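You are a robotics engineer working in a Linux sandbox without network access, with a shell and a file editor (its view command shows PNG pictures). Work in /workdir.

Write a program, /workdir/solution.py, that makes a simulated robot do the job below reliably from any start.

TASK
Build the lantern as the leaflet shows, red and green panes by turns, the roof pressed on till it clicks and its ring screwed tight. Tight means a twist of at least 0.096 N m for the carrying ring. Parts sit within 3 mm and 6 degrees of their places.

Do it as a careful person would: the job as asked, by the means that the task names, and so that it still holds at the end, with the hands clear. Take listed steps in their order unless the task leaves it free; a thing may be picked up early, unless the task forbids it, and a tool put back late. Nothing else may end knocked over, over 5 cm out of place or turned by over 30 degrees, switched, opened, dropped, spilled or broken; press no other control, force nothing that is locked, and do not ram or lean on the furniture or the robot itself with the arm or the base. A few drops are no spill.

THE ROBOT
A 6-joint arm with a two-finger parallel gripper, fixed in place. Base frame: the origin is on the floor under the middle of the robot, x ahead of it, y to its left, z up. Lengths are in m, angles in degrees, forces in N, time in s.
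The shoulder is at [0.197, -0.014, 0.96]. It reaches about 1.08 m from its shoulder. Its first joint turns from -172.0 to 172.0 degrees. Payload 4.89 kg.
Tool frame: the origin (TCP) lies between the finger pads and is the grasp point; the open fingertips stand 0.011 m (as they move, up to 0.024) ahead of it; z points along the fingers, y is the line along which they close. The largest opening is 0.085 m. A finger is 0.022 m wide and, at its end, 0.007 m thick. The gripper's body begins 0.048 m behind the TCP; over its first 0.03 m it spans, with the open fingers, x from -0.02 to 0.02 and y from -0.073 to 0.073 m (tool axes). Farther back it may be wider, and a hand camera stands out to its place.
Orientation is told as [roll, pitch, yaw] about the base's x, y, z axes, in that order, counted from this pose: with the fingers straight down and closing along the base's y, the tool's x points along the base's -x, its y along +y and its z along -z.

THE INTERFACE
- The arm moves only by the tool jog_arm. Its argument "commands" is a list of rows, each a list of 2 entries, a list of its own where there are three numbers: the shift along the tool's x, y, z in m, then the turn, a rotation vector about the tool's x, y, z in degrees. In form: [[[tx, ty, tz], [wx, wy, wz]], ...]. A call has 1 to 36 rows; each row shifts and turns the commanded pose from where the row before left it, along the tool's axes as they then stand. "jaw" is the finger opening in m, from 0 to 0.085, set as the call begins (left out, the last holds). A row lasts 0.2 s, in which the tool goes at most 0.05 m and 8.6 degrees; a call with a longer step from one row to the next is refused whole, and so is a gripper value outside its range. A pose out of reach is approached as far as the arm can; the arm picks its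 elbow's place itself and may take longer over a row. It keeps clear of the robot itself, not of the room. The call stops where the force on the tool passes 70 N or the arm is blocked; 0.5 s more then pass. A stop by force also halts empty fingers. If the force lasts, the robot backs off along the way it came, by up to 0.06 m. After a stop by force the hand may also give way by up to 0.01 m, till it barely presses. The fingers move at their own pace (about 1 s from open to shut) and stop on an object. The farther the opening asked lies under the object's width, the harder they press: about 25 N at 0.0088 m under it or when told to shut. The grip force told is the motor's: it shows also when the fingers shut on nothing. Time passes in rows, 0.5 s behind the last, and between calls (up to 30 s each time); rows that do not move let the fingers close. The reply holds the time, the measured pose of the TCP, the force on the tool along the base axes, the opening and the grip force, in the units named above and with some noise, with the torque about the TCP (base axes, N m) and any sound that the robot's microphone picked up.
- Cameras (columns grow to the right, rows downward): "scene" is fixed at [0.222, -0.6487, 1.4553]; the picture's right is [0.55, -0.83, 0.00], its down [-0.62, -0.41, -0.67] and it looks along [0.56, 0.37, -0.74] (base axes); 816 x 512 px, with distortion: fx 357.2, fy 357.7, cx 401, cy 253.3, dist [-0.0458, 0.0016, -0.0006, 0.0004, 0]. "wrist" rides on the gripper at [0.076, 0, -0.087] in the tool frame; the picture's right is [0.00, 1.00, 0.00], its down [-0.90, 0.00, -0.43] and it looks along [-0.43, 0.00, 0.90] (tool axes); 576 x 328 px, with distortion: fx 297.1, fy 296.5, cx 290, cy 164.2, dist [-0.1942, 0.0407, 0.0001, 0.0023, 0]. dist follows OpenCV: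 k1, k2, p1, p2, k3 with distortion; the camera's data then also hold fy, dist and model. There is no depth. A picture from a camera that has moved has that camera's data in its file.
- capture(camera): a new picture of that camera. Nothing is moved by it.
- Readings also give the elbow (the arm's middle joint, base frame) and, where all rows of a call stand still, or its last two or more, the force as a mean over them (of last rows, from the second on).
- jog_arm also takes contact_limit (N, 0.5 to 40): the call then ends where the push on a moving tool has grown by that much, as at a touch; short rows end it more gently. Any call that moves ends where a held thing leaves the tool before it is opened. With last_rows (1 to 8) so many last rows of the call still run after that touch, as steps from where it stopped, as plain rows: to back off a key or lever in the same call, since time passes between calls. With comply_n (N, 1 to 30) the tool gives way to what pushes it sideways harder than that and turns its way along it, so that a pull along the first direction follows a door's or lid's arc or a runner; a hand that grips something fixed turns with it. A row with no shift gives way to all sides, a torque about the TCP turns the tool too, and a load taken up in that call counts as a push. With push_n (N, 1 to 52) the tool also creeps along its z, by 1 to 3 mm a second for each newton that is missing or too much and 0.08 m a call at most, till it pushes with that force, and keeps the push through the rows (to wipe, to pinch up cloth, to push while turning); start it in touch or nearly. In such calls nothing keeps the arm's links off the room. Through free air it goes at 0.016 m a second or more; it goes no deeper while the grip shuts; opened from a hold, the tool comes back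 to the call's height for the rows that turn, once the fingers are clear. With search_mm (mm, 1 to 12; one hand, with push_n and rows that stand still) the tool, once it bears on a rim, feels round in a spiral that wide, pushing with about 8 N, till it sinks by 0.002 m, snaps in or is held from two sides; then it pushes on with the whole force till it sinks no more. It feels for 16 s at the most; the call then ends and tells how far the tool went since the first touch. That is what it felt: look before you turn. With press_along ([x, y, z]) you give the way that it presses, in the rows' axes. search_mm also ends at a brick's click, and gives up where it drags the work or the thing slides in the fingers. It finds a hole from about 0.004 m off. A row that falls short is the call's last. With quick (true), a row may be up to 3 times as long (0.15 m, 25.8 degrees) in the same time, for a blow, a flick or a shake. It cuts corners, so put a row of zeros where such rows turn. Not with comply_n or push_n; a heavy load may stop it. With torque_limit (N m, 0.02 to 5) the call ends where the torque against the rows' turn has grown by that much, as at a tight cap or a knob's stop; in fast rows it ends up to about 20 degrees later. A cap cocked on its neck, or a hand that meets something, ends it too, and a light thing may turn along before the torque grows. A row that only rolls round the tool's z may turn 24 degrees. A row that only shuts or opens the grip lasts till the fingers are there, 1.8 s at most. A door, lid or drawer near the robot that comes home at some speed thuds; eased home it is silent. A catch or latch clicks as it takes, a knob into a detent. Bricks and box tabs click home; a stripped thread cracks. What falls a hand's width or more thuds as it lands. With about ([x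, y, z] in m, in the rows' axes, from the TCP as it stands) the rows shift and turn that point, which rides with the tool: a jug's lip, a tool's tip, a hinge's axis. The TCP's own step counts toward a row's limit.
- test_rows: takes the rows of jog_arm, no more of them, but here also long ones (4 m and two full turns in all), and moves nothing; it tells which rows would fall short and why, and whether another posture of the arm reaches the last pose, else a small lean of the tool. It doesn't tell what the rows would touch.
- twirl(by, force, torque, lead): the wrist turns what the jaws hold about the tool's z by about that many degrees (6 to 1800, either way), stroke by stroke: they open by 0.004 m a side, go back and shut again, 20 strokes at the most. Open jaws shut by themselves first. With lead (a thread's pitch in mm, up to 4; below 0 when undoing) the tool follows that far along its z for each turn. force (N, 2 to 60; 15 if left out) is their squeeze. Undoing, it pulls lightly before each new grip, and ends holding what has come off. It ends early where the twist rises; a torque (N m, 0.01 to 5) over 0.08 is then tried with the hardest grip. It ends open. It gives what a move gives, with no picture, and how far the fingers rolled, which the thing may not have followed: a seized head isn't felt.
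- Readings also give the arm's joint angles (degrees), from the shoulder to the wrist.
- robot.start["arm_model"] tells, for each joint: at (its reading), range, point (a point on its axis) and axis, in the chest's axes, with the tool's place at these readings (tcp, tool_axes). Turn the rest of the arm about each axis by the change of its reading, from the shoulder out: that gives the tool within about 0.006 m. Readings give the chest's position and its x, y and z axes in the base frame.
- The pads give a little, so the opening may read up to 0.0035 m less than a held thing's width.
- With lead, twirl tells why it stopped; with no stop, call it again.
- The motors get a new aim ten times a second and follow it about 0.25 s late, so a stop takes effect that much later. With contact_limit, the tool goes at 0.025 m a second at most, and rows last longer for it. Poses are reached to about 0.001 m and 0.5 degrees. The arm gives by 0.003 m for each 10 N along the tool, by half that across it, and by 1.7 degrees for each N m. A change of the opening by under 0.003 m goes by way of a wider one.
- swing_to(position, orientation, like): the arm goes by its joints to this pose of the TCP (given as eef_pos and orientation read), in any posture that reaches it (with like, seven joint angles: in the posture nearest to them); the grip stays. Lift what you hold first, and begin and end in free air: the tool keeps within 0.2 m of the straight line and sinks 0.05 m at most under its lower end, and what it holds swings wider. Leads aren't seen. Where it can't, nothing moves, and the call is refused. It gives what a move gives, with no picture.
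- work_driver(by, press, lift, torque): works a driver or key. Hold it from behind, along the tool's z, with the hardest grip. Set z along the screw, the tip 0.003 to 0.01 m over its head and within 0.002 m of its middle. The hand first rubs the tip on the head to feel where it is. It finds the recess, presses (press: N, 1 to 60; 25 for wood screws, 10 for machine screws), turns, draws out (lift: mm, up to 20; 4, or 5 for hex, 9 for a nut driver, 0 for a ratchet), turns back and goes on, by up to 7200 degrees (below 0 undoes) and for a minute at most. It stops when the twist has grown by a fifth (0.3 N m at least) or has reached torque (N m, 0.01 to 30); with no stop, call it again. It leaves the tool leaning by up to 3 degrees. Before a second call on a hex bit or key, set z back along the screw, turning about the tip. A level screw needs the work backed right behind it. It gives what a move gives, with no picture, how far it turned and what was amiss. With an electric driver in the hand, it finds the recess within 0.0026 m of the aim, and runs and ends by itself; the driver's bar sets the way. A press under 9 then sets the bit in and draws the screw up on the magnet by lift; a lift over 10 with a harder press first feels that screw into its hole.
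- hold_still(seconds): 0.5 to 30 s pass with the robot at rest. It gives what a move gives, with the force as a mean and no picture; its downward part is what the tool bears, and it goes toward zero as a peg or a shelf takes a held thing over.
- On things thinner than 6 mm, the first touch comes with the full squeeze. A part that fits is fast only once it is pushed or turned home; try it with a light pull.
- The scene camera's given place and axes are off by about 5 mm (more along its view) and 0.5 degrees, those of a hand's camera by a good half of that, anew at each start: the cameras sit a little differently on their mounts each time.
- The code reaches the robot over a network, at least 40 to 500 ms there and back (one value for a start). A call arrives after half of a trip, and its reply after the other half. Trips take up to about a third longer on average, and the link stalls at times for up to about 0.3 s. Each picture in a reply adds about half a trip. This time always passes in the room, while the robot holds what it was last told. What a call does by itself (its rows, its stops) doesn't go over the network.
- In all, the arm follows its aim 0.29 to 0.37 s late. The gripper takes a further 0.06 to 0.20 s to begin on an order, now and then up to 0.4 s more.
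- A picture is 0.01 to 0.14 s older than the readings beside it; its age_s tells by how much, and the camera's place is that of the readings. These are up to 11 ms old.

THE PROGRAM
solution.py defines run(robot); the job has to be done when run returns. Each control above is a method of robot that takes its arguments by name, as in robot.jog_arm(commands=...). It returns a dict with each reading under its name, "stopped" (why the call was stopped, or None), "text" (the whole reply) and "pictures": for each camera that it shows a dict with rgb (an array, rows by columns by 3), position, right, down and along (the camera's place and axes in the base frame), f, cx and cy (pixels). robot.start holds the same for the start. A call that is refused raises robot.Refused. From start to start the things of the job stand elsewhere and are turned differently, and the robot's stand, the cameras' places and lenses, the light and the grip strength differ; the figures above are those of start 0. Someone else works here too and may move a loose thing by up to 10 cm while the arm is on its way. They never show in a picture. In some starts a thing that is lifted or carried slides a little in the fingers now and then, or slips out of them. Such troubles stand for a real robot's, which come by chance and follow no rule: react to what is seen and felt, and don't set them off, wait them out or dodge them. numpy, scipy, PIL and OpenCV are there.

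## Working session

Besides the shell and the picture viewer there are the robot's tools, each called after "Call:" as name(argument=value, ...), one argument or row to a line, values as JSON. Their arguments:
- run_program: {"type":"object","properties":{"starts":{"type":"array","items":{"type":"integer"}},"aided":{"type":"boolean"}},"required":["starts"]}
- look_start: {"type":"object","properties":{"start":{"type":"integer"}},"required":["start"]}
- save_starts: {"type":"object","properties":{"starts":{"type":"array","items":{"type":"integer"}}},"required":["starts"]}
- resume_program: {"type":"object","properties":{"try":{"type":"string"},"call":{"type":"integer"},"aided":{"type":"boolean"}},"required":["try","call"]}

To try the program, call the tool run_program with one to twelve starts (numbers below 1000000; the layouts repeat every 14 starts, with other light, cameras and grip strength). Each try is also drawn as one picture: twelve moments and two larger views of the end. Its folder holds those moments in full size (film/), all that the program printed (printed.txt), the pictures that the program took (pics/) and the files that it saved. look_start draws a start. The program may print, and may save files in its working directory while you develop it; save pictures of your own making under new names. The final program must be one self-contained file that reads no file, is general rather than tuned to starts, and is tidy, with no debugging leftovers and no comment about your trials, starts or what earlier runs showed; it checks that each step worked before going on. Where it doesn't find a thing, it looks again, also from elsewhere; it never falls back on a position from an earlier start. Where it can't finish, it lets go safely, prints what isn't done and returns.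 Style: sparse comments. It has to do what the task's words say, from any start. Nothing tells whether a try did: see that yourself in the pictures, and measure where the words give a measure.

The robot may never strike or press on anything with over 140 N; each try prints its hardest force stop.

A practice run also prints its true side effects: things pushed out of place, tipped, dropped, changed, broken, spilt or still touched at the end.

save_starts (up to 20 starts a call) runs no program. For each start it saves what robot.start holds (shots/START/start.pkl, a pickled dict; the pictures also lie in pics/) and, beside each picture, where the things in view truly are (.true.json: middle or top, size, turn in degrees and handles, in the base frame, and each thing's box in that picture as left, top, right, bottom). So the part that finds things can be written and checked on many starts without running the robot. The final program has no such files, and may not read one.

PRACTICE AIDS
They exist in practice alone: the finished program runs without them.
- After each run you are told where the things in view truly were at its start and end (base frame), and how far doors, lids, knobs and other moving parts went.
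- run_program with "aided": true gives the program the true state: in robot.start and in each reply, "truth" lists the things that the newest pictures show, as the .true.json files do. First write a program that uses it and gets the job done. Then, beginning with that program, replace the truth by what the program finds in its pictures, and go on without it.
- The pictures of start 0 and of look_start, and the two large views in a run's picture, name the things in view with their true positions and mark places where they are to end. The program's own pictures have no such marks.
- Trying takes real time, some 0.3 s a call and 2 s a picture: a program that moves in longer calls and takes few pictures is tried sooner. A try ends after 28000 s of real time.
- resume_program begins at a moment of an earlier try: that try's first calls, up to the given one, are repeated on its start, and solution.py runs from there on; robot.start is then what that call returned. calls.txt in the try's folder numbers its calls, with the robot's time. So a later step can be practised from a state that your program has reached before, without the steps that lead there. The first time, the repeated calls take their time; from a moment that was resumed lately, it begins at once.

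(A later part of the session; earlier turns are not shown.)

```bash
cd /workdir && sed -n 1000,1420p solution.py
```

```text
    for point, line, width in fallen_holds(thing.kind):
        across = thing.frame[:3, :3] @ line
        if abs(across[2]) > np.sin(np.radians(MOST_LEAN)):
            continue
        # A scant hold, aimed beside the sheet, is for one that leans on another.
        scant = thing.kind in SHEETS and (point[1] != 0 or point[2] > SHEETS[thing.kind])
        for side, lean in product((1, -1), range(-55, 56, 5)):
            tool = low_grasp(apply(thing.frame, point), side * across, lean, width, floor)
            hold = inverse(thing.frame) @ tool
            stood = righted(thing, tool) @ hold
            cost = max(lean_of(tool) + 5, lean_of(stood) - 5) + 12 * (width > 10) + 10 * abs(across[2])
            if lean_of(stood) > MOST_LEAN or lowest(stood, hand_balls(width + 10)) < 2:
                cost = LAID_COST + lean_of(tool) + 30 * abs(across[2])
            cost += 30 * scant
            cost += 25 * sum(length(at(tool) - at(old)) < 12 and tool[:3, 2] @ old[:3, 2] > 0.94 for old in thing.tried)
            if lean_of(tool) < MOST_LEAN and (width != STEM_WIDTH or abs(hold[2, 2]) < 0.15):
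                options += [(cost + extra, Grasp(tool, width + play, width, False))
                            for extra, play in ((0, 18), (8, 10))]
    return sorted(options, key=lambda option: option[0])


class Bench:
    """What lies where on the table, and how the hand gets at it."""

    def __init__(self):
        self.table = self.base = None
        self.loose, self.racks, self.built, self.slots = [], [], [], []

    def fit(self, thing, shots, reaches=(10, 7, 5, 3, 2, 2), spread=6.0, least=0.4):
        """Corrects a standing thing's pose if the pictures bear it out."""
        frame, support = refine(shots, thing.shape, thing.frame, (spread, spread, 0, 0, 0, 15 * (thing.kind in PERIOD)),
                                COLOURS[thing.kind], reaches, blockers=thing.blockers)
        if np.sort(support)[-2:].mean() < least:
            return False
        thing.frame = frame
        return True

    def detect(self, thing, shots, others, layer=None, shape=None):
        """Searches the whole table for a standing thing, leaving out what the others cover."""
        grid, parts, before = self.table.grid, [part for other in others for part in other.parts()], thing.frame
        masks = [shot[layer or COLOURS[thing.kind]] * (1 - shot.silhouette(parts, 3)) for shot in shots]
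        allowed = self.table.allows(grid.places())
        yaws = np.arange(0, PERIOD.get(thing.kind, 1), {"rack": 5, "ring": 30}.get(thing.kind, 10))
        for _ in range(4):
            score, thing.frame = search(grid, shots, masks, probes(shape or thing.shape), self.table.z, yaws, allowed)
            if score < 0.35:
                break
            if thing is self.base and not self.racks:
                thing.frame, _ = refine(shots, thing.shape, thing.frame, (10, 10, 10, 0, 0, 20), calibrate=True)
                self.table.z = thing.place[2]
            if self.fit(thing, shots, (8, 5, 3, 2, 2)):
                return True
            allowed &= length(grid.places() - thing.place[:2]) > 30
        thing.frame = before
        return False

    def take_stock(self, shots):
        """Finds every part of the kit; returns the name of the first that it misses."""
        self.table = Table(shots)
        self.base, self.loose, self.racks = Thing("base"), [], []
        if not self.detect(self.base, shots, []):
            return NAMES["base"]
        self.table.chart(shots)
        for kind in ("roof", "cup", "ring", "tea"):
            thing = Thing(kind)
            if not self.detect(thing, shots, [self.base] + self.loose):
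                return NAMES[kind]
            self.loose.append(thing)
        for height in (PANE_HEIGHT, BAND_HEIGHT):
            rack, glass = Thing("rack"), height == PANE_HEIGHT
            rack.blockers = racked_shape(height)
            if not self.detect(rack, shots, self.things(), *(("glass", rack.blockers) if glass else ())):
                return "racks"
            self.racks.append(rack)
            for y in SLOTS:
                frame = rack.frame @ pose((0, y, SLOT_FLOOR))
                self.loose.append(Thing(pane_colour(shots, frame) if glass else "band", frame, rack))
        kinds = [thing.kind for thing in self.loose]
        return None if kinds.count("red") == kinds.count("green") == 3 else "three red and three green panes"

    def refit(self, shots):
        """Fits everything anew, once the camera's mount and the table's height are known."""
        rise, self.table.z = self.base.place[2] - self.table.z, self.base.place[2]
        for thing in self.loose + self.racks:
            thing.frame = raised(thing.frame, rise)
        for thing in self.loose + self.racks:
            before = thing.frame
            if thing.kind not in SHEETS and thing.upright and self.fit(thing, shots):
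                self.carry_along(thing, thing.frame @ inverse(before))

    def carry_along(self, rack, change):
        for sheet in self.loose:
            if sheet.rack is rack:
                sheet.frame = change @ sheet.frame

    def refresh(self, shots, skipped):
        """Corrects the places of the things that stand free; returns those that it saw."""
        seen = []
        for thing in [self.base] + self.loose:
            if thing is not skipped and (thing.kind in SHEETS or not thing.upright or self.fit(thing, shots)
                                         or self.detect(thing, shots, seen)):
                seen.append(thing)
        return seen

    def things(self, *skipped):
        built = [Thing(thing.kind, self.base.frame @ thing.frame) for thing in self.built if thing not in skipped]
        return [thing for thing in [self.base] + built + self.loose + self.racks if thing not in skipped]

    def locate(self, thing, shots, grid, searched=()):
        return locate(thing.kind, shots, self.table, grid, [(t.kind, t.frame) for t in self.things(thing)], searched)

    def rest(self, thing, frame):
        """Takes over a fallen part's pose: set onto what bears it, a sheet with its foot where it last was."""
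        if thing.kind in SHEETS:
            frame = min((frame, frame @ pose((0, 0, SHEETS[thing.kind]), (180, 0, 0))),
                        key=lambda f: length(at(f)[:2] - thing.place[:2]) - 200 * f[2, 2])
        foot = np.vstack(placed(frame, BULK[thing.kind]))[:, 2].min() - self.table.z
        gap = min((0, SLOT_FLOOR, RACK_HEIGHT) - foot, key=abs)
        thing.frame, thing.rack = raised(frame, gap * (abs(gap) < 4)), None

    def add(self, thing):
        self.loose.remove(thing)
        thing.frame = inverse(self.base.frame) @ thing.frame
        self.built.append(thing)
        if thing.kind == "roof":
            self.base.shape = self.base.shape + thing.parts()
        else:
            self.base.blockers = self.base.blockers + thing.parts()

    def obstacles(self, *skipped):
        parts = [part for thing in self.things(*skipped) for part in placed(thing.frame, BULK[thing.kind])]
        return np.vstack([columns(parts), self.table.leaflet_fence()])

    def best_grasp(self, options, obstacles, limit=np.inf):
        """The cheapest grasp that is within reach and has room."""
        best = None
        for cost, grasp in options:
            if cost >= limit:
                break
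            tool, hand = grasp.tool, hand_balls(grasp.opening)
            if clearance(tool, hand_balls(grasp.opening, 7), obstacles, 2) <= 1.5:
                continue
            if not all(Posture(t).possible for t in (tool, raised(tool, 20), backed(tool, HOVER))):
                continue
            room = min(clearance(backed(tool, distance), hand, obstacles) for distance in (0, HOVER / 2, HOVER))
            room = min(room, clearance(tool, hand_balls(grasp.width), obstacles) + 1.5)
            cost += 0.8 * max(12 - room, 0)
            if room > 1.5 and cost < limit and lowest(tool, hand, arm=True) > self.table.z:
                limit, best = cost, grasp
        return best

    def plan(self, thing, *skipped, limit=np.inf):
        height, behind, opening, width = GRIPS[thing.kind]
        point = apply(thing.frame, UP * height)
        if not thing.upright:
            options = fallen_grasps(thing)
        elif thing.kind in SHEETS or thing.kind == "ring":
            options = upright_grasps(point, behind, opening, width, yaw_of(thing.frame) + np.array([0, 180]))
        elif thing.kind == "cup" and length((point - self.base.place)[:2]) < 5:
            # The hand just passes between the posts, with its fingers towards two open sides.
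            options = upright_grasps(point, behind, opening, width, yaw_of(self.base.frame) + SIDES + 90, 1)
            skipped += (self.base,)
        else:
            yaws = bearing(point) + np.arange(0, 360, 10 if radius(point) < 980 else 5)
            options = upright_grasps(point, behind, opening, width, yaws)
        return self.best_grasp(options, self.obstacles(thing, *skipped), limit)

    def any_grasp(self, thing):
        return self.plan(thing) or thing.upright and self.best_grasp(fallen_grasps(thing), self.obstacles(thing))

    def strokes(self, thing):
        """Ways to draw a part into the open under the shut fingertips: their pose on it, and the stroke."""
        corners, obstacles = np.vstack(placed(thing.frame, BULK[thing.kind])), self.obstacles(thing)
        middle, bars = corners.mean(0), obstacles[obstacles[:, 3] > corners[:, 2].min() + 3]
        ways = np.array([towards(angle) * size for size in (60, 35) for angle in range(0, 360, 20)])
        ends = middle + ways
        room = length(ends[:, None, :2] - bars[:, :2]) - bars[:, 2] - 0.3 * (bars[:, 3] - self.table.z)
        merit = np.minimum(room.min(1), 50) - 0.3 * np.maximum(radius(ends) - 800, 0) + 0.1 * length(ways)
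        for way in ways[np.argsort(-merit)]:
            steps = np.linspace(0 * way, way, 6)
            gaps = [(length((corners + step)[:, None, :2] - bars[:, :2]) - bars[:, 2]).min() for step in steps]
            if min(gaps) < min(gaps[0], 2) - 4 or not self.table.allows(middle + way, 40):
                continue
            swept = np.vstack([obstacles - np.r_[step, 0] for step in steps])
            for share in (0, 0.6):
                point = middle + UP + share * way * ((corners - middle) @ way).max() / (way @ way)
                tools = (low_grasp(point, towards(angle), lean, 0, point[2])
                         for lean in sorted(range(-56, 57, 8), key=abs) for angle in range(0, 360, 30))
                grasp = self.best_grasp(((lean_of(tool), Grasp(tool, 0, 0, False)) for tool in tools
                                         if Posture(pose(way) @ tool).possible), swept)
                if grasp:
                    yield grasp.tool, way
                    break

    def lane(self, grasp):
        """The room that the hand needs for a grasp, as obstacles."""
        balls = np.vstack([all_balls(backed(grasp.tool, d), hand_balls(grasp.opening)) for d in (0, HOVER)])
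        return balls[balls[:, 2] - balls[:, 3] < self.table.z + POST_TOP + 10][:, [0, 1, 3, 2]]

    def free_spots(self, size, obstacles, reach=SITE_RADIUS - 12):
        """Places within reach, with how much room each has beyond that radius."""
        places = self.table.grid.places()[::4, ::4].reshape(-1, 2)
        near = (radius(places) > 560) & (radius(places) < reach)
        places = places[near & self.table.allows(places, size + 8)]
        return places, (length(places[:, None] - obstacles[:, :2]) - obstacles[:, 2]).min(1) - size

    def can_rest(self, thing, seat, obstacles, room, limit=UPRIGHT_COST):
        """Whether the hand can put the held part there, and take it again by a grasp that costs less than that."""
        tool, hand = seat @ inverse(thing.hold), hand_balls(thing.grasp.width + 10)
        strays = [0 * UP] if tilt_of(seat) < 1 else [4 * towards(angle) for angle in (0, 120, 240)]
        return (Posture(tool).possible and Posture(backed(tool, HOVER)).possible
                and min(clearance(t, hand, obstacles) for t in (tool, backed(tool, HOVER))) > room
                and lowest(tool, hand, arm=True) > self.table.z - 4
                and all(self.plan(Thing(thing.kind, pose(stray) @ seat), thing, limit=limit) for stray in strays))

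    def empty_slot(self, sheet):
        """A slot for the held sheet from which an upright hand can take it."""
        obstacles = self.obstacles(sheet)
        for slot in sorted(self.slots, key=lambda s: radius(s.place)):
            seat = standing(slot.place, wrap(yaw_of(slot.frame), 180, yaw_of(sheet.frame)))
            empty = all(length(other.place - slot.place) > 20 for other in self.loose if other is not sheet)
            if empty and self.can_rest(sheet, seat, obstacles, 4):
                return Thing(sheet.kind, seat, slot.rack)
        return None

    def resting_place(self, thing, avoid):
        """Where to right a held part for the next grasp; if the hand can't lean that far, where to lay it."""
        obstacles = self.obstacles(thing)
        places, room = self.free_spots(65 if thing.kind == "roof" else 28, np.vstack([obstacles, avoid]))
        order = np.argsort(length(places - thing.place[:2]) + 8 * np.maximum(60 - room, 0)
                           + 400 * ~self.table.allows(places, 100))
        for rest in [righted(thing, thing.grasp.tool)] + [grounded(thing.kind, thing.frame)] * (not thing.upright):
            rest = standing((0, 0, 0), -yaw_of(rest @ inverse(thing.hold))) @ rest
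            tool = rest @ inverse(thing.hold)
            limit = UPRIGHT_COST if tilt_of(rest) < 1 else fallen_grasps(Thing(thing.kind, rest))[0][0] + 30
            if lean_of(tool) > MOST_LEAN + 1 or lowest(tool, hand_balls(thing.grasp.width + 10)) < -4:
                continue
            for k, turn in product(order[room[order] > 12][:900:3], sorted(range(-150, 181, 30), key=abs)):
                seat = standing([*places[k], self.table.z], bearing(places[k]) + turn) @ rest
                if self.can_rest(thing, seat, obstacles, 8, limit):
                    return seat
        return None

    def good_sites(self, places, margin=0):
        """Whether the hand can work on the base, and at the racks, with the base at these places."""
        good = radius(places) < SITE_RADIUS - margin
        for sheet in self.loose:
            good &= sheet.rack is None or length(places[..., :2] - sheet.place[:2]) > 120 + margin
        return good

    def lanes(self):
        """The room that the hand needs for the parts that the base keeps it from."""
        lanes = [NO_OBSTACLES]
        for thing in self.loose:
            free = thing.rack is None and length((thing.place - self.base.place)[:2]) > CHANNEL
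            grasp = free and not self.plan(thing) and self.plan(thing, self.base, *self.built)
            if grasp:
                lanes.append(self.lane(grasp))
        return np.vstack(lanes)

    def choose_site(self, lanes, *skipped):
        """The base's shortest way out of these lanes or, if there are none, to a good place."""
        obstacles = self.obstacles(self.base, *skipped)
        obstacles = obstacles[length(obstacles[:, :2] - self.base.place[:2]) > 60]
        places, room = self.free_spots(BASE_RADIUS, np.vstack([obstacles, lanes]), 960)
        good = (room > 12) & (self.good_sites(places, 12) | (len(lanes) > 0))
        for goal in sorted(places[good], key=lambda place: length(place - self.base.place[:2])):
            path = np.linspace(self.base.place[:2], goal, 16)
            gaps = length(path[:, None] - obstacles[:, :2]) - obstacles[:, 2] - BASE_RADIUS
            if (gaps >= np.minimum(gaps[0] - 0.5, 8)).all():
                return path
        return None

    def must_go_first(self, thing, path):
        """Whether the thing lies in the base's way, or could not be gripped once the base is at its end."""
        before, self.base.frame = self.base.frame, standing([*path[-1], self.table.z], yaw_of(self.base.frame))
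        result = length(path - thing.place[:2]).min() < 110 or not self.plan(thing)
        self.base.frame = before
        return result

    def base_grasp(self, way):
        """A grasp that stays within reach: on a post, if possible the one that leads the way, or else on a pane."""
        holds = [(self.base, self.base.place + towards(angle) * 61 + UP * 96, 12, 34, 17, [angle + 180])
                 for angle in sorted(yaw_of(self.base.frame) + SIDES + 30, key=lambda a: -towards(a) @ way)]
        for pane in (thing for thing in self.built if thing.kind in ("red", "green")):
            frame, (height, *sizes) = self.base.frame @ pane.frame, GRIPS[pane.kind]
            holds.append((pane, apply(frame, UP * height), *sizes, yaw_of(frame) + np.array([0, 180])))
        for thing, *hold in holds:
            options = ((cost, grasp) for cost, grasp in upright_grasps(*hold, 36)
                       if all(Posture(pose(way) @ backed(grasp.tool, d)).possible for d in (0, HOVER)))
            grasp = self.best_grasp(options, self.obstacles(thing))
            if grasp:
                return grasp
        return None


# The leaflet's steps: the part, its place in the base, the turns that suit it, the height of the rim that it passes.
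STEPS = ([("cup", pose(UP * FLOOR), SIDES + 90, PEG_TOP), ("tea", pose(UP * TEA_SEAT), SIDES + 90, FLOOR + CUP_HEIGHT)]
         + [(kind, standing(towards(angle) * CHANNEL + UP * height, angle + 90), (0, 180), POST_TOP)
            for kind, height, angles in (("red", FLOOR, SIDES[::2]), ("green", FLOOR, SIDES[1::2]),
                                         ("band", FLOOR + PANE_HEIGHT, SIDES)) for angle in angles]
         + [("roof", pose(UP * ROOF_SEAT), SIDES, POST_TOP),
            ("ring", pose(UP * RING_START), np.arange(0, 360, 10), ROOF_SEAT + STUD_TOP)])
PECKS = [(0, 0, 0)] * 3 + [(0, 1.5, 0), (0, -1.5, 0), (0, 0, 0), (1.5, 0, 0), (-1.5, 0, 0)]
# The rounds of a search: the turn of a sweep over the table, if any, the slant of the close views, the score to reach.
SEARCHES = [(None, 38, 0.35), (None, 20, 0.3), (0, 32, 0.3), (9, 42, 0.26), (-9, 24, 0.26), (None, 28, 0.22)]
WIDE_REACHES = (16, 12, 8, 5, 3, 2, 2)
TIGHT = 0.15


class Job:
    def __init__(self, robot):
        self.arm, self.bench = Arm(robot), Bench()
        self.held, self.searches = None, 0

    # Looking

    def look(self):
        shot = self.arm.look()
        if self.held:
            shot.seen *= 1 - shot.silhouette(placed(shot.tool @ self.held.hold, self.held.shape), 6)
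        return shot

    def sweep(self, shift):
        """Pictures of the whole table."""
        shots = []
        for distance, lean, angles in ((590, 0, (-66, -44, -22, 0)), (760, 6, (-6, -24, -42, -60))):
            for angle in np.add(angles, shift):
                self.arm.travel(tool_pose(polar(distance, angle, 1130), angle, lean), 1130, None if self.held else 85)
                shots.append(self.look())
        return shots

    def views(self, target, distance, angles, least_height):
        """Pictures of a place from several sides, each given as a turn and a slant."""
        shots, leaflet = [], self.bench.table.leaflet_fence()
        for turn, slant in angles:
            for share in (1, 0.7, 0.4, 0):
                goal = view_pose(target, distance, bearing(target) + turn * share, slant)
                goal = within_reach(backed(goal, max(least_height - at(goal)[2], 0)))
                if (Posture(goal).stretch < STRETCH + 2 and abs(Posture(goal).roll) < ROLL_LIMIT
                        and clearance(goal, hand_balls(85), leaflet) > 3):
                    self.arm.travel(goal, self.safe_height() + 10, None if self.held else 85)
                    break
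            shots.append(self.look())
        return shots

    def survey(self):
        for shift in (0, 9, -9):
            shots = self.sweep(shift)
            self.arm.eye.mount, self.arm.eye.wood = np.eye(4), wood_colour(shots)
            missing = self.bench.take_stock(shots)
            if not missing:
                return shots
        raise Trouble("could not find the " + missing)

    def seek_base(self):
        for shift in (0, 9, -9):
            if self.bench.base in self.bench.refresh(self.sweep(shift), self.held):
                return
        raise Trouble("could not find the base")

    def measure_base(self, calibrate=False):
        """Close views of the base; they also tell how the camera sits on its mount."""
        base, eye = self.bench.base, self.arm.eye
        angles = ((-130, 25), (-60, 45), (0, 20), (60, 45), (130, 25))[::1 if calibrate else 2]
        for _ in range(3):
            shots, mount = self.views(base.place + UP * 60, 230, angles, self.safe_height() + 10), eye.mount
            frame, support = refine(shots, base.shape, base.frame, (10, 10, 10 * calibrate, 0, 0, 20),
                                    reaches=WIDE_REACHES, blockers=base.blockers, calibrate=calibrate)
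            if support.min() > 0.3 and support.mean() > 0.5:
                base.frame = frame
                return
            eye.mount = mount
            self.seek_base()
        raise Trouble("could not measure the base")

    def base_stayed(self, shot):
        base = copy(self.bench.base)
        found = self.bench.fit(base, [shot], (5, 3, 2, 2), 2.0, 0.22)
        before = self.bench.base.frame
        return found and length(base.place - at(before)) + length(turn_between(before, base.frame)) < 0.9

    def find(self, thing):
        """Looks for a part that fell or was moved: round its last place, then over the whole table."""
        bench, searched, best = self.bench, [], (0.0, None)
        for shift, slant, enough in SEARCHES:
            centre = thing.place
            if shift is not None:
                shots = self.sweep(shift)
                bench.refresh(shots, thing)
                plain, frame = bench.locate(thing, shots, bench.table.grid, searched)
                centre = at(frame) if plain > 0.15 else centre
            self.searches += 1
            angles = [(turn + (0, 18, -18)[self.searches % 3], slant) for turn in (-125, -45, 45, 125)]
            searched.append(np.r_[centre[:2], bench.table.z + 15])
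            shots = self.views(searched[-1], 220, angles, self.safe_height() - 20)
            best = max(best, bench.locate(thing, shots, Grid(centre, 140, 2.5)), key=lambda result: result[0])
            if best[0] > enough:
                return bench.rest(thing, best[1])
        raise Trouble("could not find the " + NAMES[thing.kind])

    def sight(self, thing):
        """Checks, from just above it, that a standing part is where it was; False if it is far off."""
        shot, before = self.look(), thing.frame
        if thing.kind in SHEETS:
            frame, plain = sight_sheet(shot, before, SHEETS[thing.kind], COLOURS[thing.kind], across=9, along=12)
            if plain < 0.4:
                raise Lost("it isn't where it stood")
            x, y, _ = at(inverse(before) @ frame)
            if thing.rack:
                change = pose(before[:3, 1] * y)
                thing.rack.frame = change @ thing.rack.frame
                self.bench.carry_along(thing.rack, change)
            thing.frame = before @ pose((x, y, 0))
        elif not self.bench.fit(thing, [shot], WIDE_REACHES):
            raise Lost("it isn't where it stood")
        return length(thing.place - at(before)) < 8

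    def sheet_shows(self, sheet):
        """Whether the sheet under the hand is in its channel: a pane shows its top edge, a band hides that edge."""
        if sheet.kind == "band":
```

```bash
cd /workdir && sed -n 1420,1831p solution.py
```

```text
        if sheet.kind == "band":
            return sight_sheet(self.look(), raised(sheet.frame, -PANE_HEIGHT), PANE_HEIGHT, "glass", 2.5, 3)[1] < 0.4
        return sight_sheet(self.look(), sheet.frame, PANE_HEIGHT, COLOURS[sheet.kind], 2.5, 3)[1] > 0.6

    def check_hold(self, shot):
        """Measures how the held part has slid in the fingers; returns how far."""
        thing = self.held
        frame, colour = shot.tool @ thing.hold, COLOURS[thing.kind]
        if thing.kind in SHEETS:
            found, plain = sight_sheet(shot, frame, SHEETS[thing.kind], colour, along=6, down=16)
            seen = plain > 0.2
        else:
            found, support = max((refine([shot], thing.shape, raised(frame, -drop), (1, 1, 3, 0, 0, 0), colour,
                                         (5, 3, 2, 2)) for drop in range(0, 17, 4)), key=lambda fit: fit[1][0])
            seen = support[0] > 0.3
        shift = at(inverse(frame) @ found) * seen
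        thing.hold = thing.hold @ pose(np.sign(shift) * np.maximum(abs(shift) - 0.8, 0))
        return length(shift)

    # Handling

    def safe_height(self):
        """The TCP's height at which the fingers and what they hold pass over everything."""
        top = max(part[:, 2].max() for part in self.bench.base.parts())
        return top + 25 + (max(length(at(self.held.hold)), 24) if self.held else 24)

    def rise(self, least=0):
        self.arm.move(raised(self.arm.tool, max(self.safe_height() - at(self.arm.tool)[2], least)), 25)

    def close_on(self, grasp):
        """From the hover to the grasp, by touch, and shuts the fingers."""
        arm, slack = self.arm, 6 if grasp.width == STEM_WIDTH else max(1.6, grasp.width / 16)
        if not arm.move(backed(grasp.tool, 22), 8, contact_limit=8):
            arm.settle(backed(grasp.tool, 22), tolerance=0.6, tries=3)
            arm.feel(grasp.tool[:3, 2], [(22, 3)], 5)
        # What lies flat leaves the tips little to hold: they start low, and rise while they shut on a rack's edge.
        for rise in [0] if grasp.regular else [-1.5, -0.3, 0.9, 2.1]:
            if length(at(arm.tool) - at(grasp.tool)) > 4:
                break
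            arm.settle(raised(grasp.tool, rise), tolerance=0.7, tries=3 if grasp.regular else 1)
            excess = arm.grip() - grasp.width
            if abs(excess) < slack:
                return True
            arm.release(grasp.opening)
            if excess < 0:
                break
        arm.move(backed(grasp.tool, HOVER), 15)
        return False

    def grip(self, thing, sighted=True):
        for _ in range(4):
            grasp, before = self.bench.any_grasp(thing), thing.frame
            if not grasp:
                raise Lost("there is no way to grip the " + NAMES[thing.kind])
            self.arm.travel(backed(grasp.tool, HOVER), self.safe_height(), grasp.opening)
            if not (sighted and grasp.regular) or self.sight(thing):
                break
        tool = thing.frame @ inverse(before) @ grasp.tool
        thing.tried.append(tool)
        if not self.close_on(grasp._replace(tool=tool)):
            raise Lost("the fingers didn't find it")
        if thing.kind in ("cup", "tea") and thing.upright:
            thing.frame = standing(thing.place, yaw_of(tool))
        # The pads centre the part and turn it to themselves; they don't take up the hand's other errors.
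        miss = at(inverse(self.arm.tool) @ tool) * (1, 0, 1)
        turn = turn_between(self.arm.tool, tool) * (0, 1, thing.kind == "roof")
        if thing.rack:
            self.bench.slots.append(copy(thing))
        thing.hold, thing.rack = pose(miss, turn) @ inverse(tool) @ thing.frame, None
        self.arm.holding, thing.grasp, self.held = self.arm.opening, grasp, thing

    def pick(self, thing):
        self.grip(thing)
        self.arm.move(raised(self.arm.tool, 20), 5)

    def let_go(self):
        thing, self.held = self.held, None
        thing.frame = self.arm.tool @ thing.hold
        self.arm.release(self.arm.opening + 10)

    def put_into_slot(self):
        """Puts the held sheet into an empty slot, where it can't topple. False if there is none that takes it."""
        sheet = self.held
        slot = self.bench.empty_slot(sheet)
        if not slot:
            return False
        self.arm.travel(raised(slot.frame @ inverse(sheet.hold), 30), self.safe_height())
        self.check_hold(self.arm.look())
        if not self.lower_into(slot.frame, RACK_HEIGHT - SLOT_FLOOR):
            return False
        self.let_go()
        sheet.frame, sheet.rack = slot.frame, slot.rack
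        self.arm.move(backed(self.arm.tool, HOVER), 10)
        return True

    def set_down(self, avoid=NO_OBSTACLES):
        thing = self.held
        if thing.kind in SHEETS and thing.grasp.regular and self.put_into_slot():
            return
        seat = self.bench.resting_place(thing, avoid)
        if seat is None:
            raise Trouble("there is no room to set the %s down" % NAMES[thing.kind])
        self.arm.travel(raised(seat @ inverse(thing.hold), 22), self.safe_height())
        self.arm.settle(raised(seat @ inverse(thing.hold), 22), tolerance=1, tries=3)
        self.arm.feel(-UP, [(10, 3), (18, 1.5)], 3)
        self.let_go()
        thing.frame = seat
        self.arm.move(backed(self.arm.tool, HOVER), 10)
        if not thing.upright:
            self.find(thing)

    def set_aside(self, thing, avoid):
        try:
            self.pick(thing)
            self.set_down(avoid)
        except Lost:
            self.recover(thing)

    def clear_way(self, thing):
        """Sets aside any loose part that keeps the hand from this one."""
        bench = self.bench
        others = [other for other in bench.loose if other.kind not in SHEETS and other is not thing]
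        for other in sorted(others, key=lambda t: length(t.place - thing.place)) * 2:
            if bench.any_grasp(thing):
                return
            grasp = bench.plan(thing, other)
            if grasp and bench.any_grasp(other):
                self.set_aside(other, bench.lane(grasp))

    def draw_out(self, thing):
        """Draws a part that the hand can't grip into the open, under the shut fingertips."""
        arm, strokes = self.arm, list(islice(self.bench.strokes(thing), len(thing.tried) % 3 + 1))
        if not strokes:
            return
        tool, way = strokes[-1]
        above = np.vstack(thing.parts())[:, 2].max() + 8 - lowest(tool, hand_balls(0))
        thing.tried.append(tool)
        arm.travel(backed(raised(tool, above), HOVER), self.safe_height(), 0)
        if not arm.move(raised(tool, above), 8, contact_limit=8):
            arm.settle(raised(tool, above), tolerance=1, tries=2)
            arm.feel(-UP, [(above + 4, 2)], 3)
            arm.move(pose(way) @ arm.tool, 3, push_n=5, press_along=list(-UP @ arm.tool[:3, :3]))
            thing.frame = pose(way) @ thing.frame
        arm.move(raised(arm.tool, above), 8)
        arm.move(backed(arm.tool, HOVER), 15)

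    def take(self, thing):
        """Ends with the part upright in an upright hand, after setting it down nearer if need be."""
        self.clear_way(thing)
        if not self.bench.any_grasp(thing):
            self.draw_out(thing)
            raise Lost("there is no room to grip it")
        for _ in range(5):
            self.pick(thing)
            if thing.grasp.regular and lean_of(self.arm.tool) < 2:
                return
            self.set_down()
        raise Lost("the %s stays out of reach" % NAMES[thing.kind])

    def recover(self, thing, seat=None):
        """Looks for a lost part. One that fell right over its seat, or over where it stood, is first tried there."""
        if self.held:
            before = thing.frame
            self.let_go()
            guided = thing.kind not in SHEETS or thing.place[2] < self.bench.table.z + POST_TOP - 2
            if seat is not None and guided and length(thing.place[:2] - seat[:2]) < 3:
                thing.frame = standing(seat, yaw_of(thing.frame))
                return
            guided = thing.kind not in SHEETS or thing.place[2] < at(before)[2] + 22
            if guided and tilt_of(before) < 1.5 and length(thing.place[:2] - at(before)[:2]) < 6:
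                thing.frame = before
                return
        self.find(thing)

    def drag_base(self, grasp, way):
        arm, base, before = self.arm, self.bench.base, self.bench.base.frame
        arm.travel(backed(grasp.tool, HOVER), self.safe_height(), grasp.opening)
        if not self.bench.fit(base, [self.look()]):
            return self.seek_base()
        grasp = grasp._replace(tool=base.frame @ inverse(before) @ grasp.tool)
        if length(base.place - at(before)) < 8 and self.close_on(grasp):
            start = at(arm.tool)
            arm.feel(way / length(way), [(length(way), 5)], 15)
            base.frame = pose((at(arm.tool) - start) * (1, 1, 0)) @ base.frame
            arm.release(grasp.width + 13)
            arm.move(backed(arm.tool, HOVER), 15)
            if not self.bench.fit(base, [self.look()], WIDE_REACHES):
                self.seek_base()

    def place_base(self):
        """Slides the base to where the hand gets at it and at the parts. True if anything had to be moved."""
        bench, moved = self.bench, False
        for _ in range(10):
            lanes = bench.lanes()
            if bench.good_sites(bench.base.place) and not len(lanes):
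                break
            small = [thing for thing in bench.loose if thing.kind in ("cup", "tea", "ring") and bench.plan(thing)]
            path = bench.choose_site(lanes, *small)
            if path is None:
                break
            first = [thing for thing in small if bench.must_go_first(thing, path)]
            if first:
                track = np.c_[path, np.tile((BASE_RADIUS + 10, 0), (len(path), 1))]
                self.set_aside(min(first, key=lambda t: radius(t.place)), np.vstack([lanes, track]))
            else:
                way = np.r_[path[-1] - path[0], 0]
                grasp = bench.base_grasp(way)
                if not grasp:
                    break
                self.drag_base(grasp, way)
            moved = True
        if not bench.good_sites(bench.base.place):
            raise Trouble("could not bring the base within reach")
        return moved

    def lower_into(self, seat, entry):
        """Lowers the held part to its seat, past a rim that lies so much higher. True if it came to rest there."""
        arm, thing = self.arm, self.held

        def left():
            return at(arm.tool @ thing.hold)[2] - at(seat)[2]

        arm.settle(raised(seat @ inverse(thing.hold), entry + 9), length(at(thing.hold)))
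        if thing.kind == "ring":
            # The thread jerks the ring down as it takes; in a hard grip that would unlatch the roof.
            arm.ease_grip(thing.grasp.width, 4.5)
        quick = max(entry - 12, 0)
        met = arm.feel(-UP, [(15, 2), (quick, 5), (entry - quick + 1, 2)], 2 if thing.kind == "ring" else 4)
        if thing.kind in SHEETS:
            if left() > entry - 2.5:
                self.check_hold(arm.look())
            if abs(left() - entry) < 2.5:
                arm.jog([STILL] * 3, push_n=6, search_mm=3, press_along=list(-UP @ arm.tool[:3, :3]))
            if 1.5 < left() < entry - 1:
                met = arm.feel(-UP, [(left() + 7, 3)], 7)
        if thing.kind == "ring":
            return (met and left() > -5 and (left() < 3 or not arm.latched)) or self.ring_holds()
        beside = thing.kind in SHEETS and abs(at(inverse(seat) @ arm.tool @ thing.hold)[1]) > 3.2
        if met and ((left() < min(entry / 2, 9) and not beside) or (thing.kind == "roof" and arm.latched)):
            return True
        arm.move(raised(arm.tool, entry + 9 - left()), 5)
        return False

    def deliver(self, local, turns, entry):
        """Brings the held part into its place. False if it is badly held or doesn't go in, or the base is too far."""
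        arm, thing, base = self.arm, self.held, self.bench.base
        for measured in range(3):
            seat = min((base.frame @ local @ standing((0, 0, 0), turn) for turn in turns),
                       key=lambda frame: abs(Posture(frame @ inverse(thing.hold)).roll))
            if thing.kind == "ring":
                # Just short of the roof, the ring still shows against the table.
                above = raised(seat @ inverse(thing.hold), entry + 30)
                arm.travel(above @ pose((0, np.copysign(90, at(inverse(above) @ arm.tool)[1]), 0)), self.safe_height())
                if self.check_hold(arm.look()) > 4:
                    return False
            elif thing.kind not in SHEETS:
                self.rise()
                self.check_hold(arm.look())
            arm.travel(raised(seat @ inverse(thing.hold), entry + 20), self.safe_height())
            shot = None if thing.kind in ("roof", "ring") else self.look()
            if thing.kind in SHEETS:
                self.check_hold(shot)
            if shot is None or measured == 2 or self.base_stayed(shot):
                return self.lower_into(seat, entry)
            self.measure_base()
            if not self.bench.good_sites(base.place):
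                return False

    def install(self, kind, local, turns, rim):
        """Takes the nearest part of that kind to its place in the base, and gets it back if it is lost."""
        arm, bench = self.arm, self.bench
        things = sorted((t for t in bench.loose if t.kind == kind), key=lambda t: radius(t.place))
        pecks = cycle(PECKS)
        for _ in range(16):
            # A part that ought to be in its place already is checked there by touch.
            there = [t for t in things if t.upright and length(t.place - at(bench.base.frame @ local)) < 3.5]
            thing = there[0] if there else next(filter(bench.any_grasp, things), min(things, key=lambda t: bool(t.rack)))
            try:
                if there:
                    self.grip(thing, sighted=False)
                    if not arm.feel(-UP, [(9, 1.5)], 4):
                        continue
                else:
                    if self.place_base():
                        self.measure_base()
                    self.take(thing)
                    if not self.deliver(local @ pose(next(pecks)), turns, rim - at(local)[2]):
                        self.set_down()
                        if kind in SHEETS and not thing.rack:
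                            self.find(thing)
                        self.measure_base()
                        continue
                if kind == "roof":
                    self.press_roof()
                if kind == "ring":
                    self.screw_ring()
                else:
                    self.let_go()
            except Lost:
                self.recover(thing, at(bench.base.frame @ local))
                continue
            self.rise(40)
            thing.frame = standing(at(bench.base.frame @ local), yaw_of(thing.frame))
            if there or kind not in SHEETS or self.sheet_shows(thing):
                return bench.add(thing)
        raise Trouble("could not fit the " + NAMES[kind])

    # The roof and its ring

    def press_roof(self):
        """Presses the held roof on till it clicks, in the end with a wiggle."""
        wiggle = [[(0, 0, 0), (0, 0, turn)] for turn in (2, 2, -2, -2, -2, -2, 2, 2)]
        for force, rows in ((12, [STILL] * 6), (18, [STILL] * 6), (18, wiggle), (28, wiggle)):
            if not self.arm.latched:
                self.arm.jog(rows, push_n=force)
        if not self.arm.latched:
            raise Trouble("the roof doesn't click")

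    def keep_roof_latched(self):
        """If the roof's catch has let go, reaches past the ring for the roof's neck and presses it on."""
        arm, before = self.arm, self.arm.tool
        height, behind, _, width = GRIPS["roof"]
        if arm.latched:
            return
        arm.release(46)
        arm.settle(raised(before, self.bench.base.place[2] + ROOF_SEAT + height - behind + fingertip(width)
                          - at(before)[2]), tries=3)
        arm.grip()
        self.press_roof()
        arm.release(46)
        arm.settle(before, tries=3)

    def ring_holds(self):
        """A light pull: a ring on its thread holds the hand back or unlatches the roof; a free one comes away."""
        arm, before, latched = self.arm, self.arm.tool, self.arm.latched
        if not arm.move(raised(before, 12), 2, contact_limit=1.5):
            arm.grip()
            arm.move(raised(arm.tool, 8), 4)
            if arm.latched == latched:
                return False
        arm.feel(-UP, [(at(arm.tool)[2] - at(before)[2] + 1, 1.5)], 2)
        return True

    def mean_twist(self, count=6):
        twists = []
        for _ in range(count):
            self.arm.jog([STILL])
            twists.append(self.arm.twist)
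        return np.mean(twists)

    def tighten(self):
        """Turns the ring on with the hardest grip, leaning on the roof. True once the twist is enough."""
        if self.arm.grip() < GRIPS["ring"][3] / 2:
            raise Lost("the ring isn't on its stud")
        for step in range(24):
            twist = self.mean_twist()
            if twist > TIGHT or (step > 3 and twist < 0.05):
                return twist > TIGHT
            self.arm.jog([[(0, 0, 0), (0, 0, 0.75)]] * 2, push_n=10)
        return False

    def screw_ring(self):
        """Runs the ring down by half turns with fingers that barely close on it, then tightens it."""
        arm, ring, (height, behind, _, width) = self.arm, self.held, GRIPS["ring"]
        centre = np.r_[at(arm.tool)[:2], self.bench.base.place[2] + RING_START + height - behind + fingertip(width)]
        ring.frame, self.held, thuds = arm.tool @ ring.hold, None, arm.thuds
        for stroke in range(1, 17):
            self.keep_roof_latched()
            if Posture(arm.tool).roll > 20:
                arm.release(46)
                arm.jog([[(0, 0, 0), (0, 0, -22.5)]] * 8)
                arm.settle(tool_pose(centre - UP * RING_PITCH * min(stroke / 2, 4), yaw_of(arm.tool)), tries=3)
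            arm.release(9)
            if arm.thuds > thuds:
                raise Lost("the ring fell off")
            rows = [[(0, 0, 0), (0, 0, 6)]] * round((90 - Posture(arm.tool).roll) / 6)
            if (arm.jog(rows, torque_limit=0.06) or stroke > 13) and self.tighten():
                arm.release(46)
                return self.keep_roof_latched()
        raise Trouble("the ring doesn't get tight")

    def build(self):
        overview = self.survey()
        self.place_base()
        self.measure_base(calibrate=True)
        self.bench.refit(overview)
        for step in STEPS:
            self.install(*step)
        self.rise(60)

    def give_up(self):
        """Sets down what the hand holds and takes the hand away."""
        if self.held:
            try:
                self.set_down()
            except Lost:
                pass
            except Trouble:
                self.arm.holding = False
                self.arm.feel(-UP, [(250, 4)], 4)
        self.arm.release(self.arm.opening + 12)
        self.arm.move(raised(self.arm.tool, 100), 15)


def run(robot):
    job = Job(robot)
    try:
        job.build()
    except (Trouble, robot.Refused) as trouble:
        left = [NAMES[step[0]] for step in STEPS[len(job.bench.built):]]
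        print("Stopped: %s. Not fitted: %s." % (trouble, ", ".join(left)))
        job.give_up()
```

View /workdir/runs/043_start163/film.png

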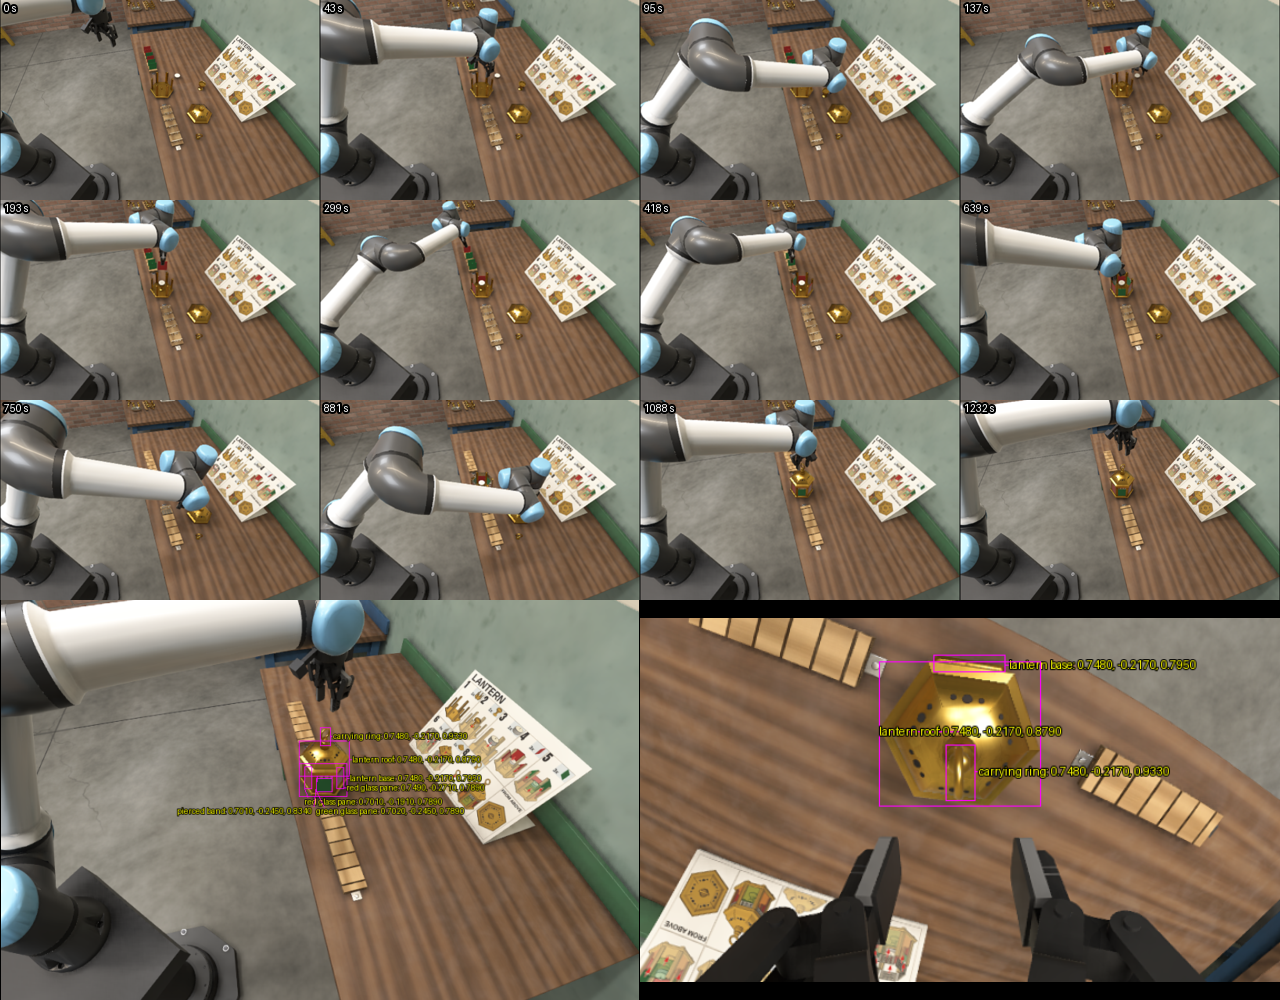

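View /workdir/runs/043_start171/film.png

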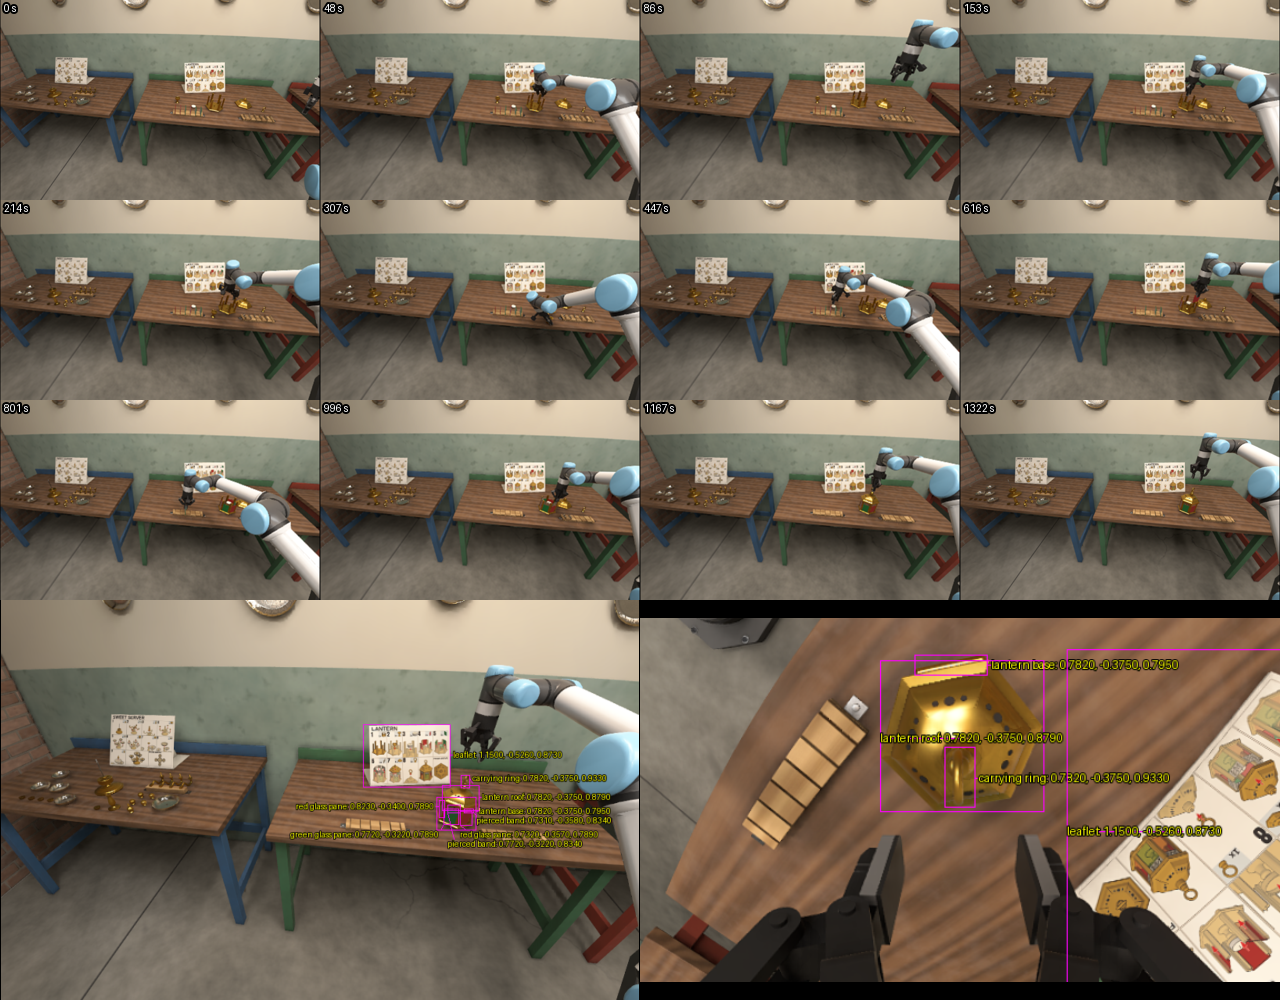

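```bash
cd /workdir && head -20 runs/043_start163/calls.txt; cat runs/043_start163/printed.txt | head; for d in runs/043_*; do echo $d $(wc -l < $d/calls.txt) $(ls $d/pics | grep -c png) $(grep -ci "left the tool\|thud" $d/calls.txt); done
```

```text
1 4.8 s jog_arm
2 5.2 s capture
3 7.8 s jog_arm
4 8.1 s capture
5 10.8 s jog_arm
6 11.1 s capture
7 13.6 s jog_arm
8 14.0 s capture
9 16.4 s jog_arm
10 16.7 s capture
11 19.6 s jog_arm
12 20.0 s capture
13 22.5 s jog_arm
14 22.8 s capture
15 25.4 s jog_arm
16 25.8 s capture
17 34.8 s jog_arm
18 35.2 s capture
19 39.1 s jog_arm
20 39.4 s capture
runs/043_start160 492 78 0
runs/043_start161 430 64 0
runs/043_start162 460 62 0
runs/043_start163 621 87 0
runs/043_start164 471 65 0
runs/043_start165 403 70 0
runs/043_start166 459 69 0
runs/043_start167 477 64 0
runs/043_start168 466 68 0
runs/043_start169 493 70 0
runs/043_start170 473 82 0
runs/043_start171 638 102 0
```

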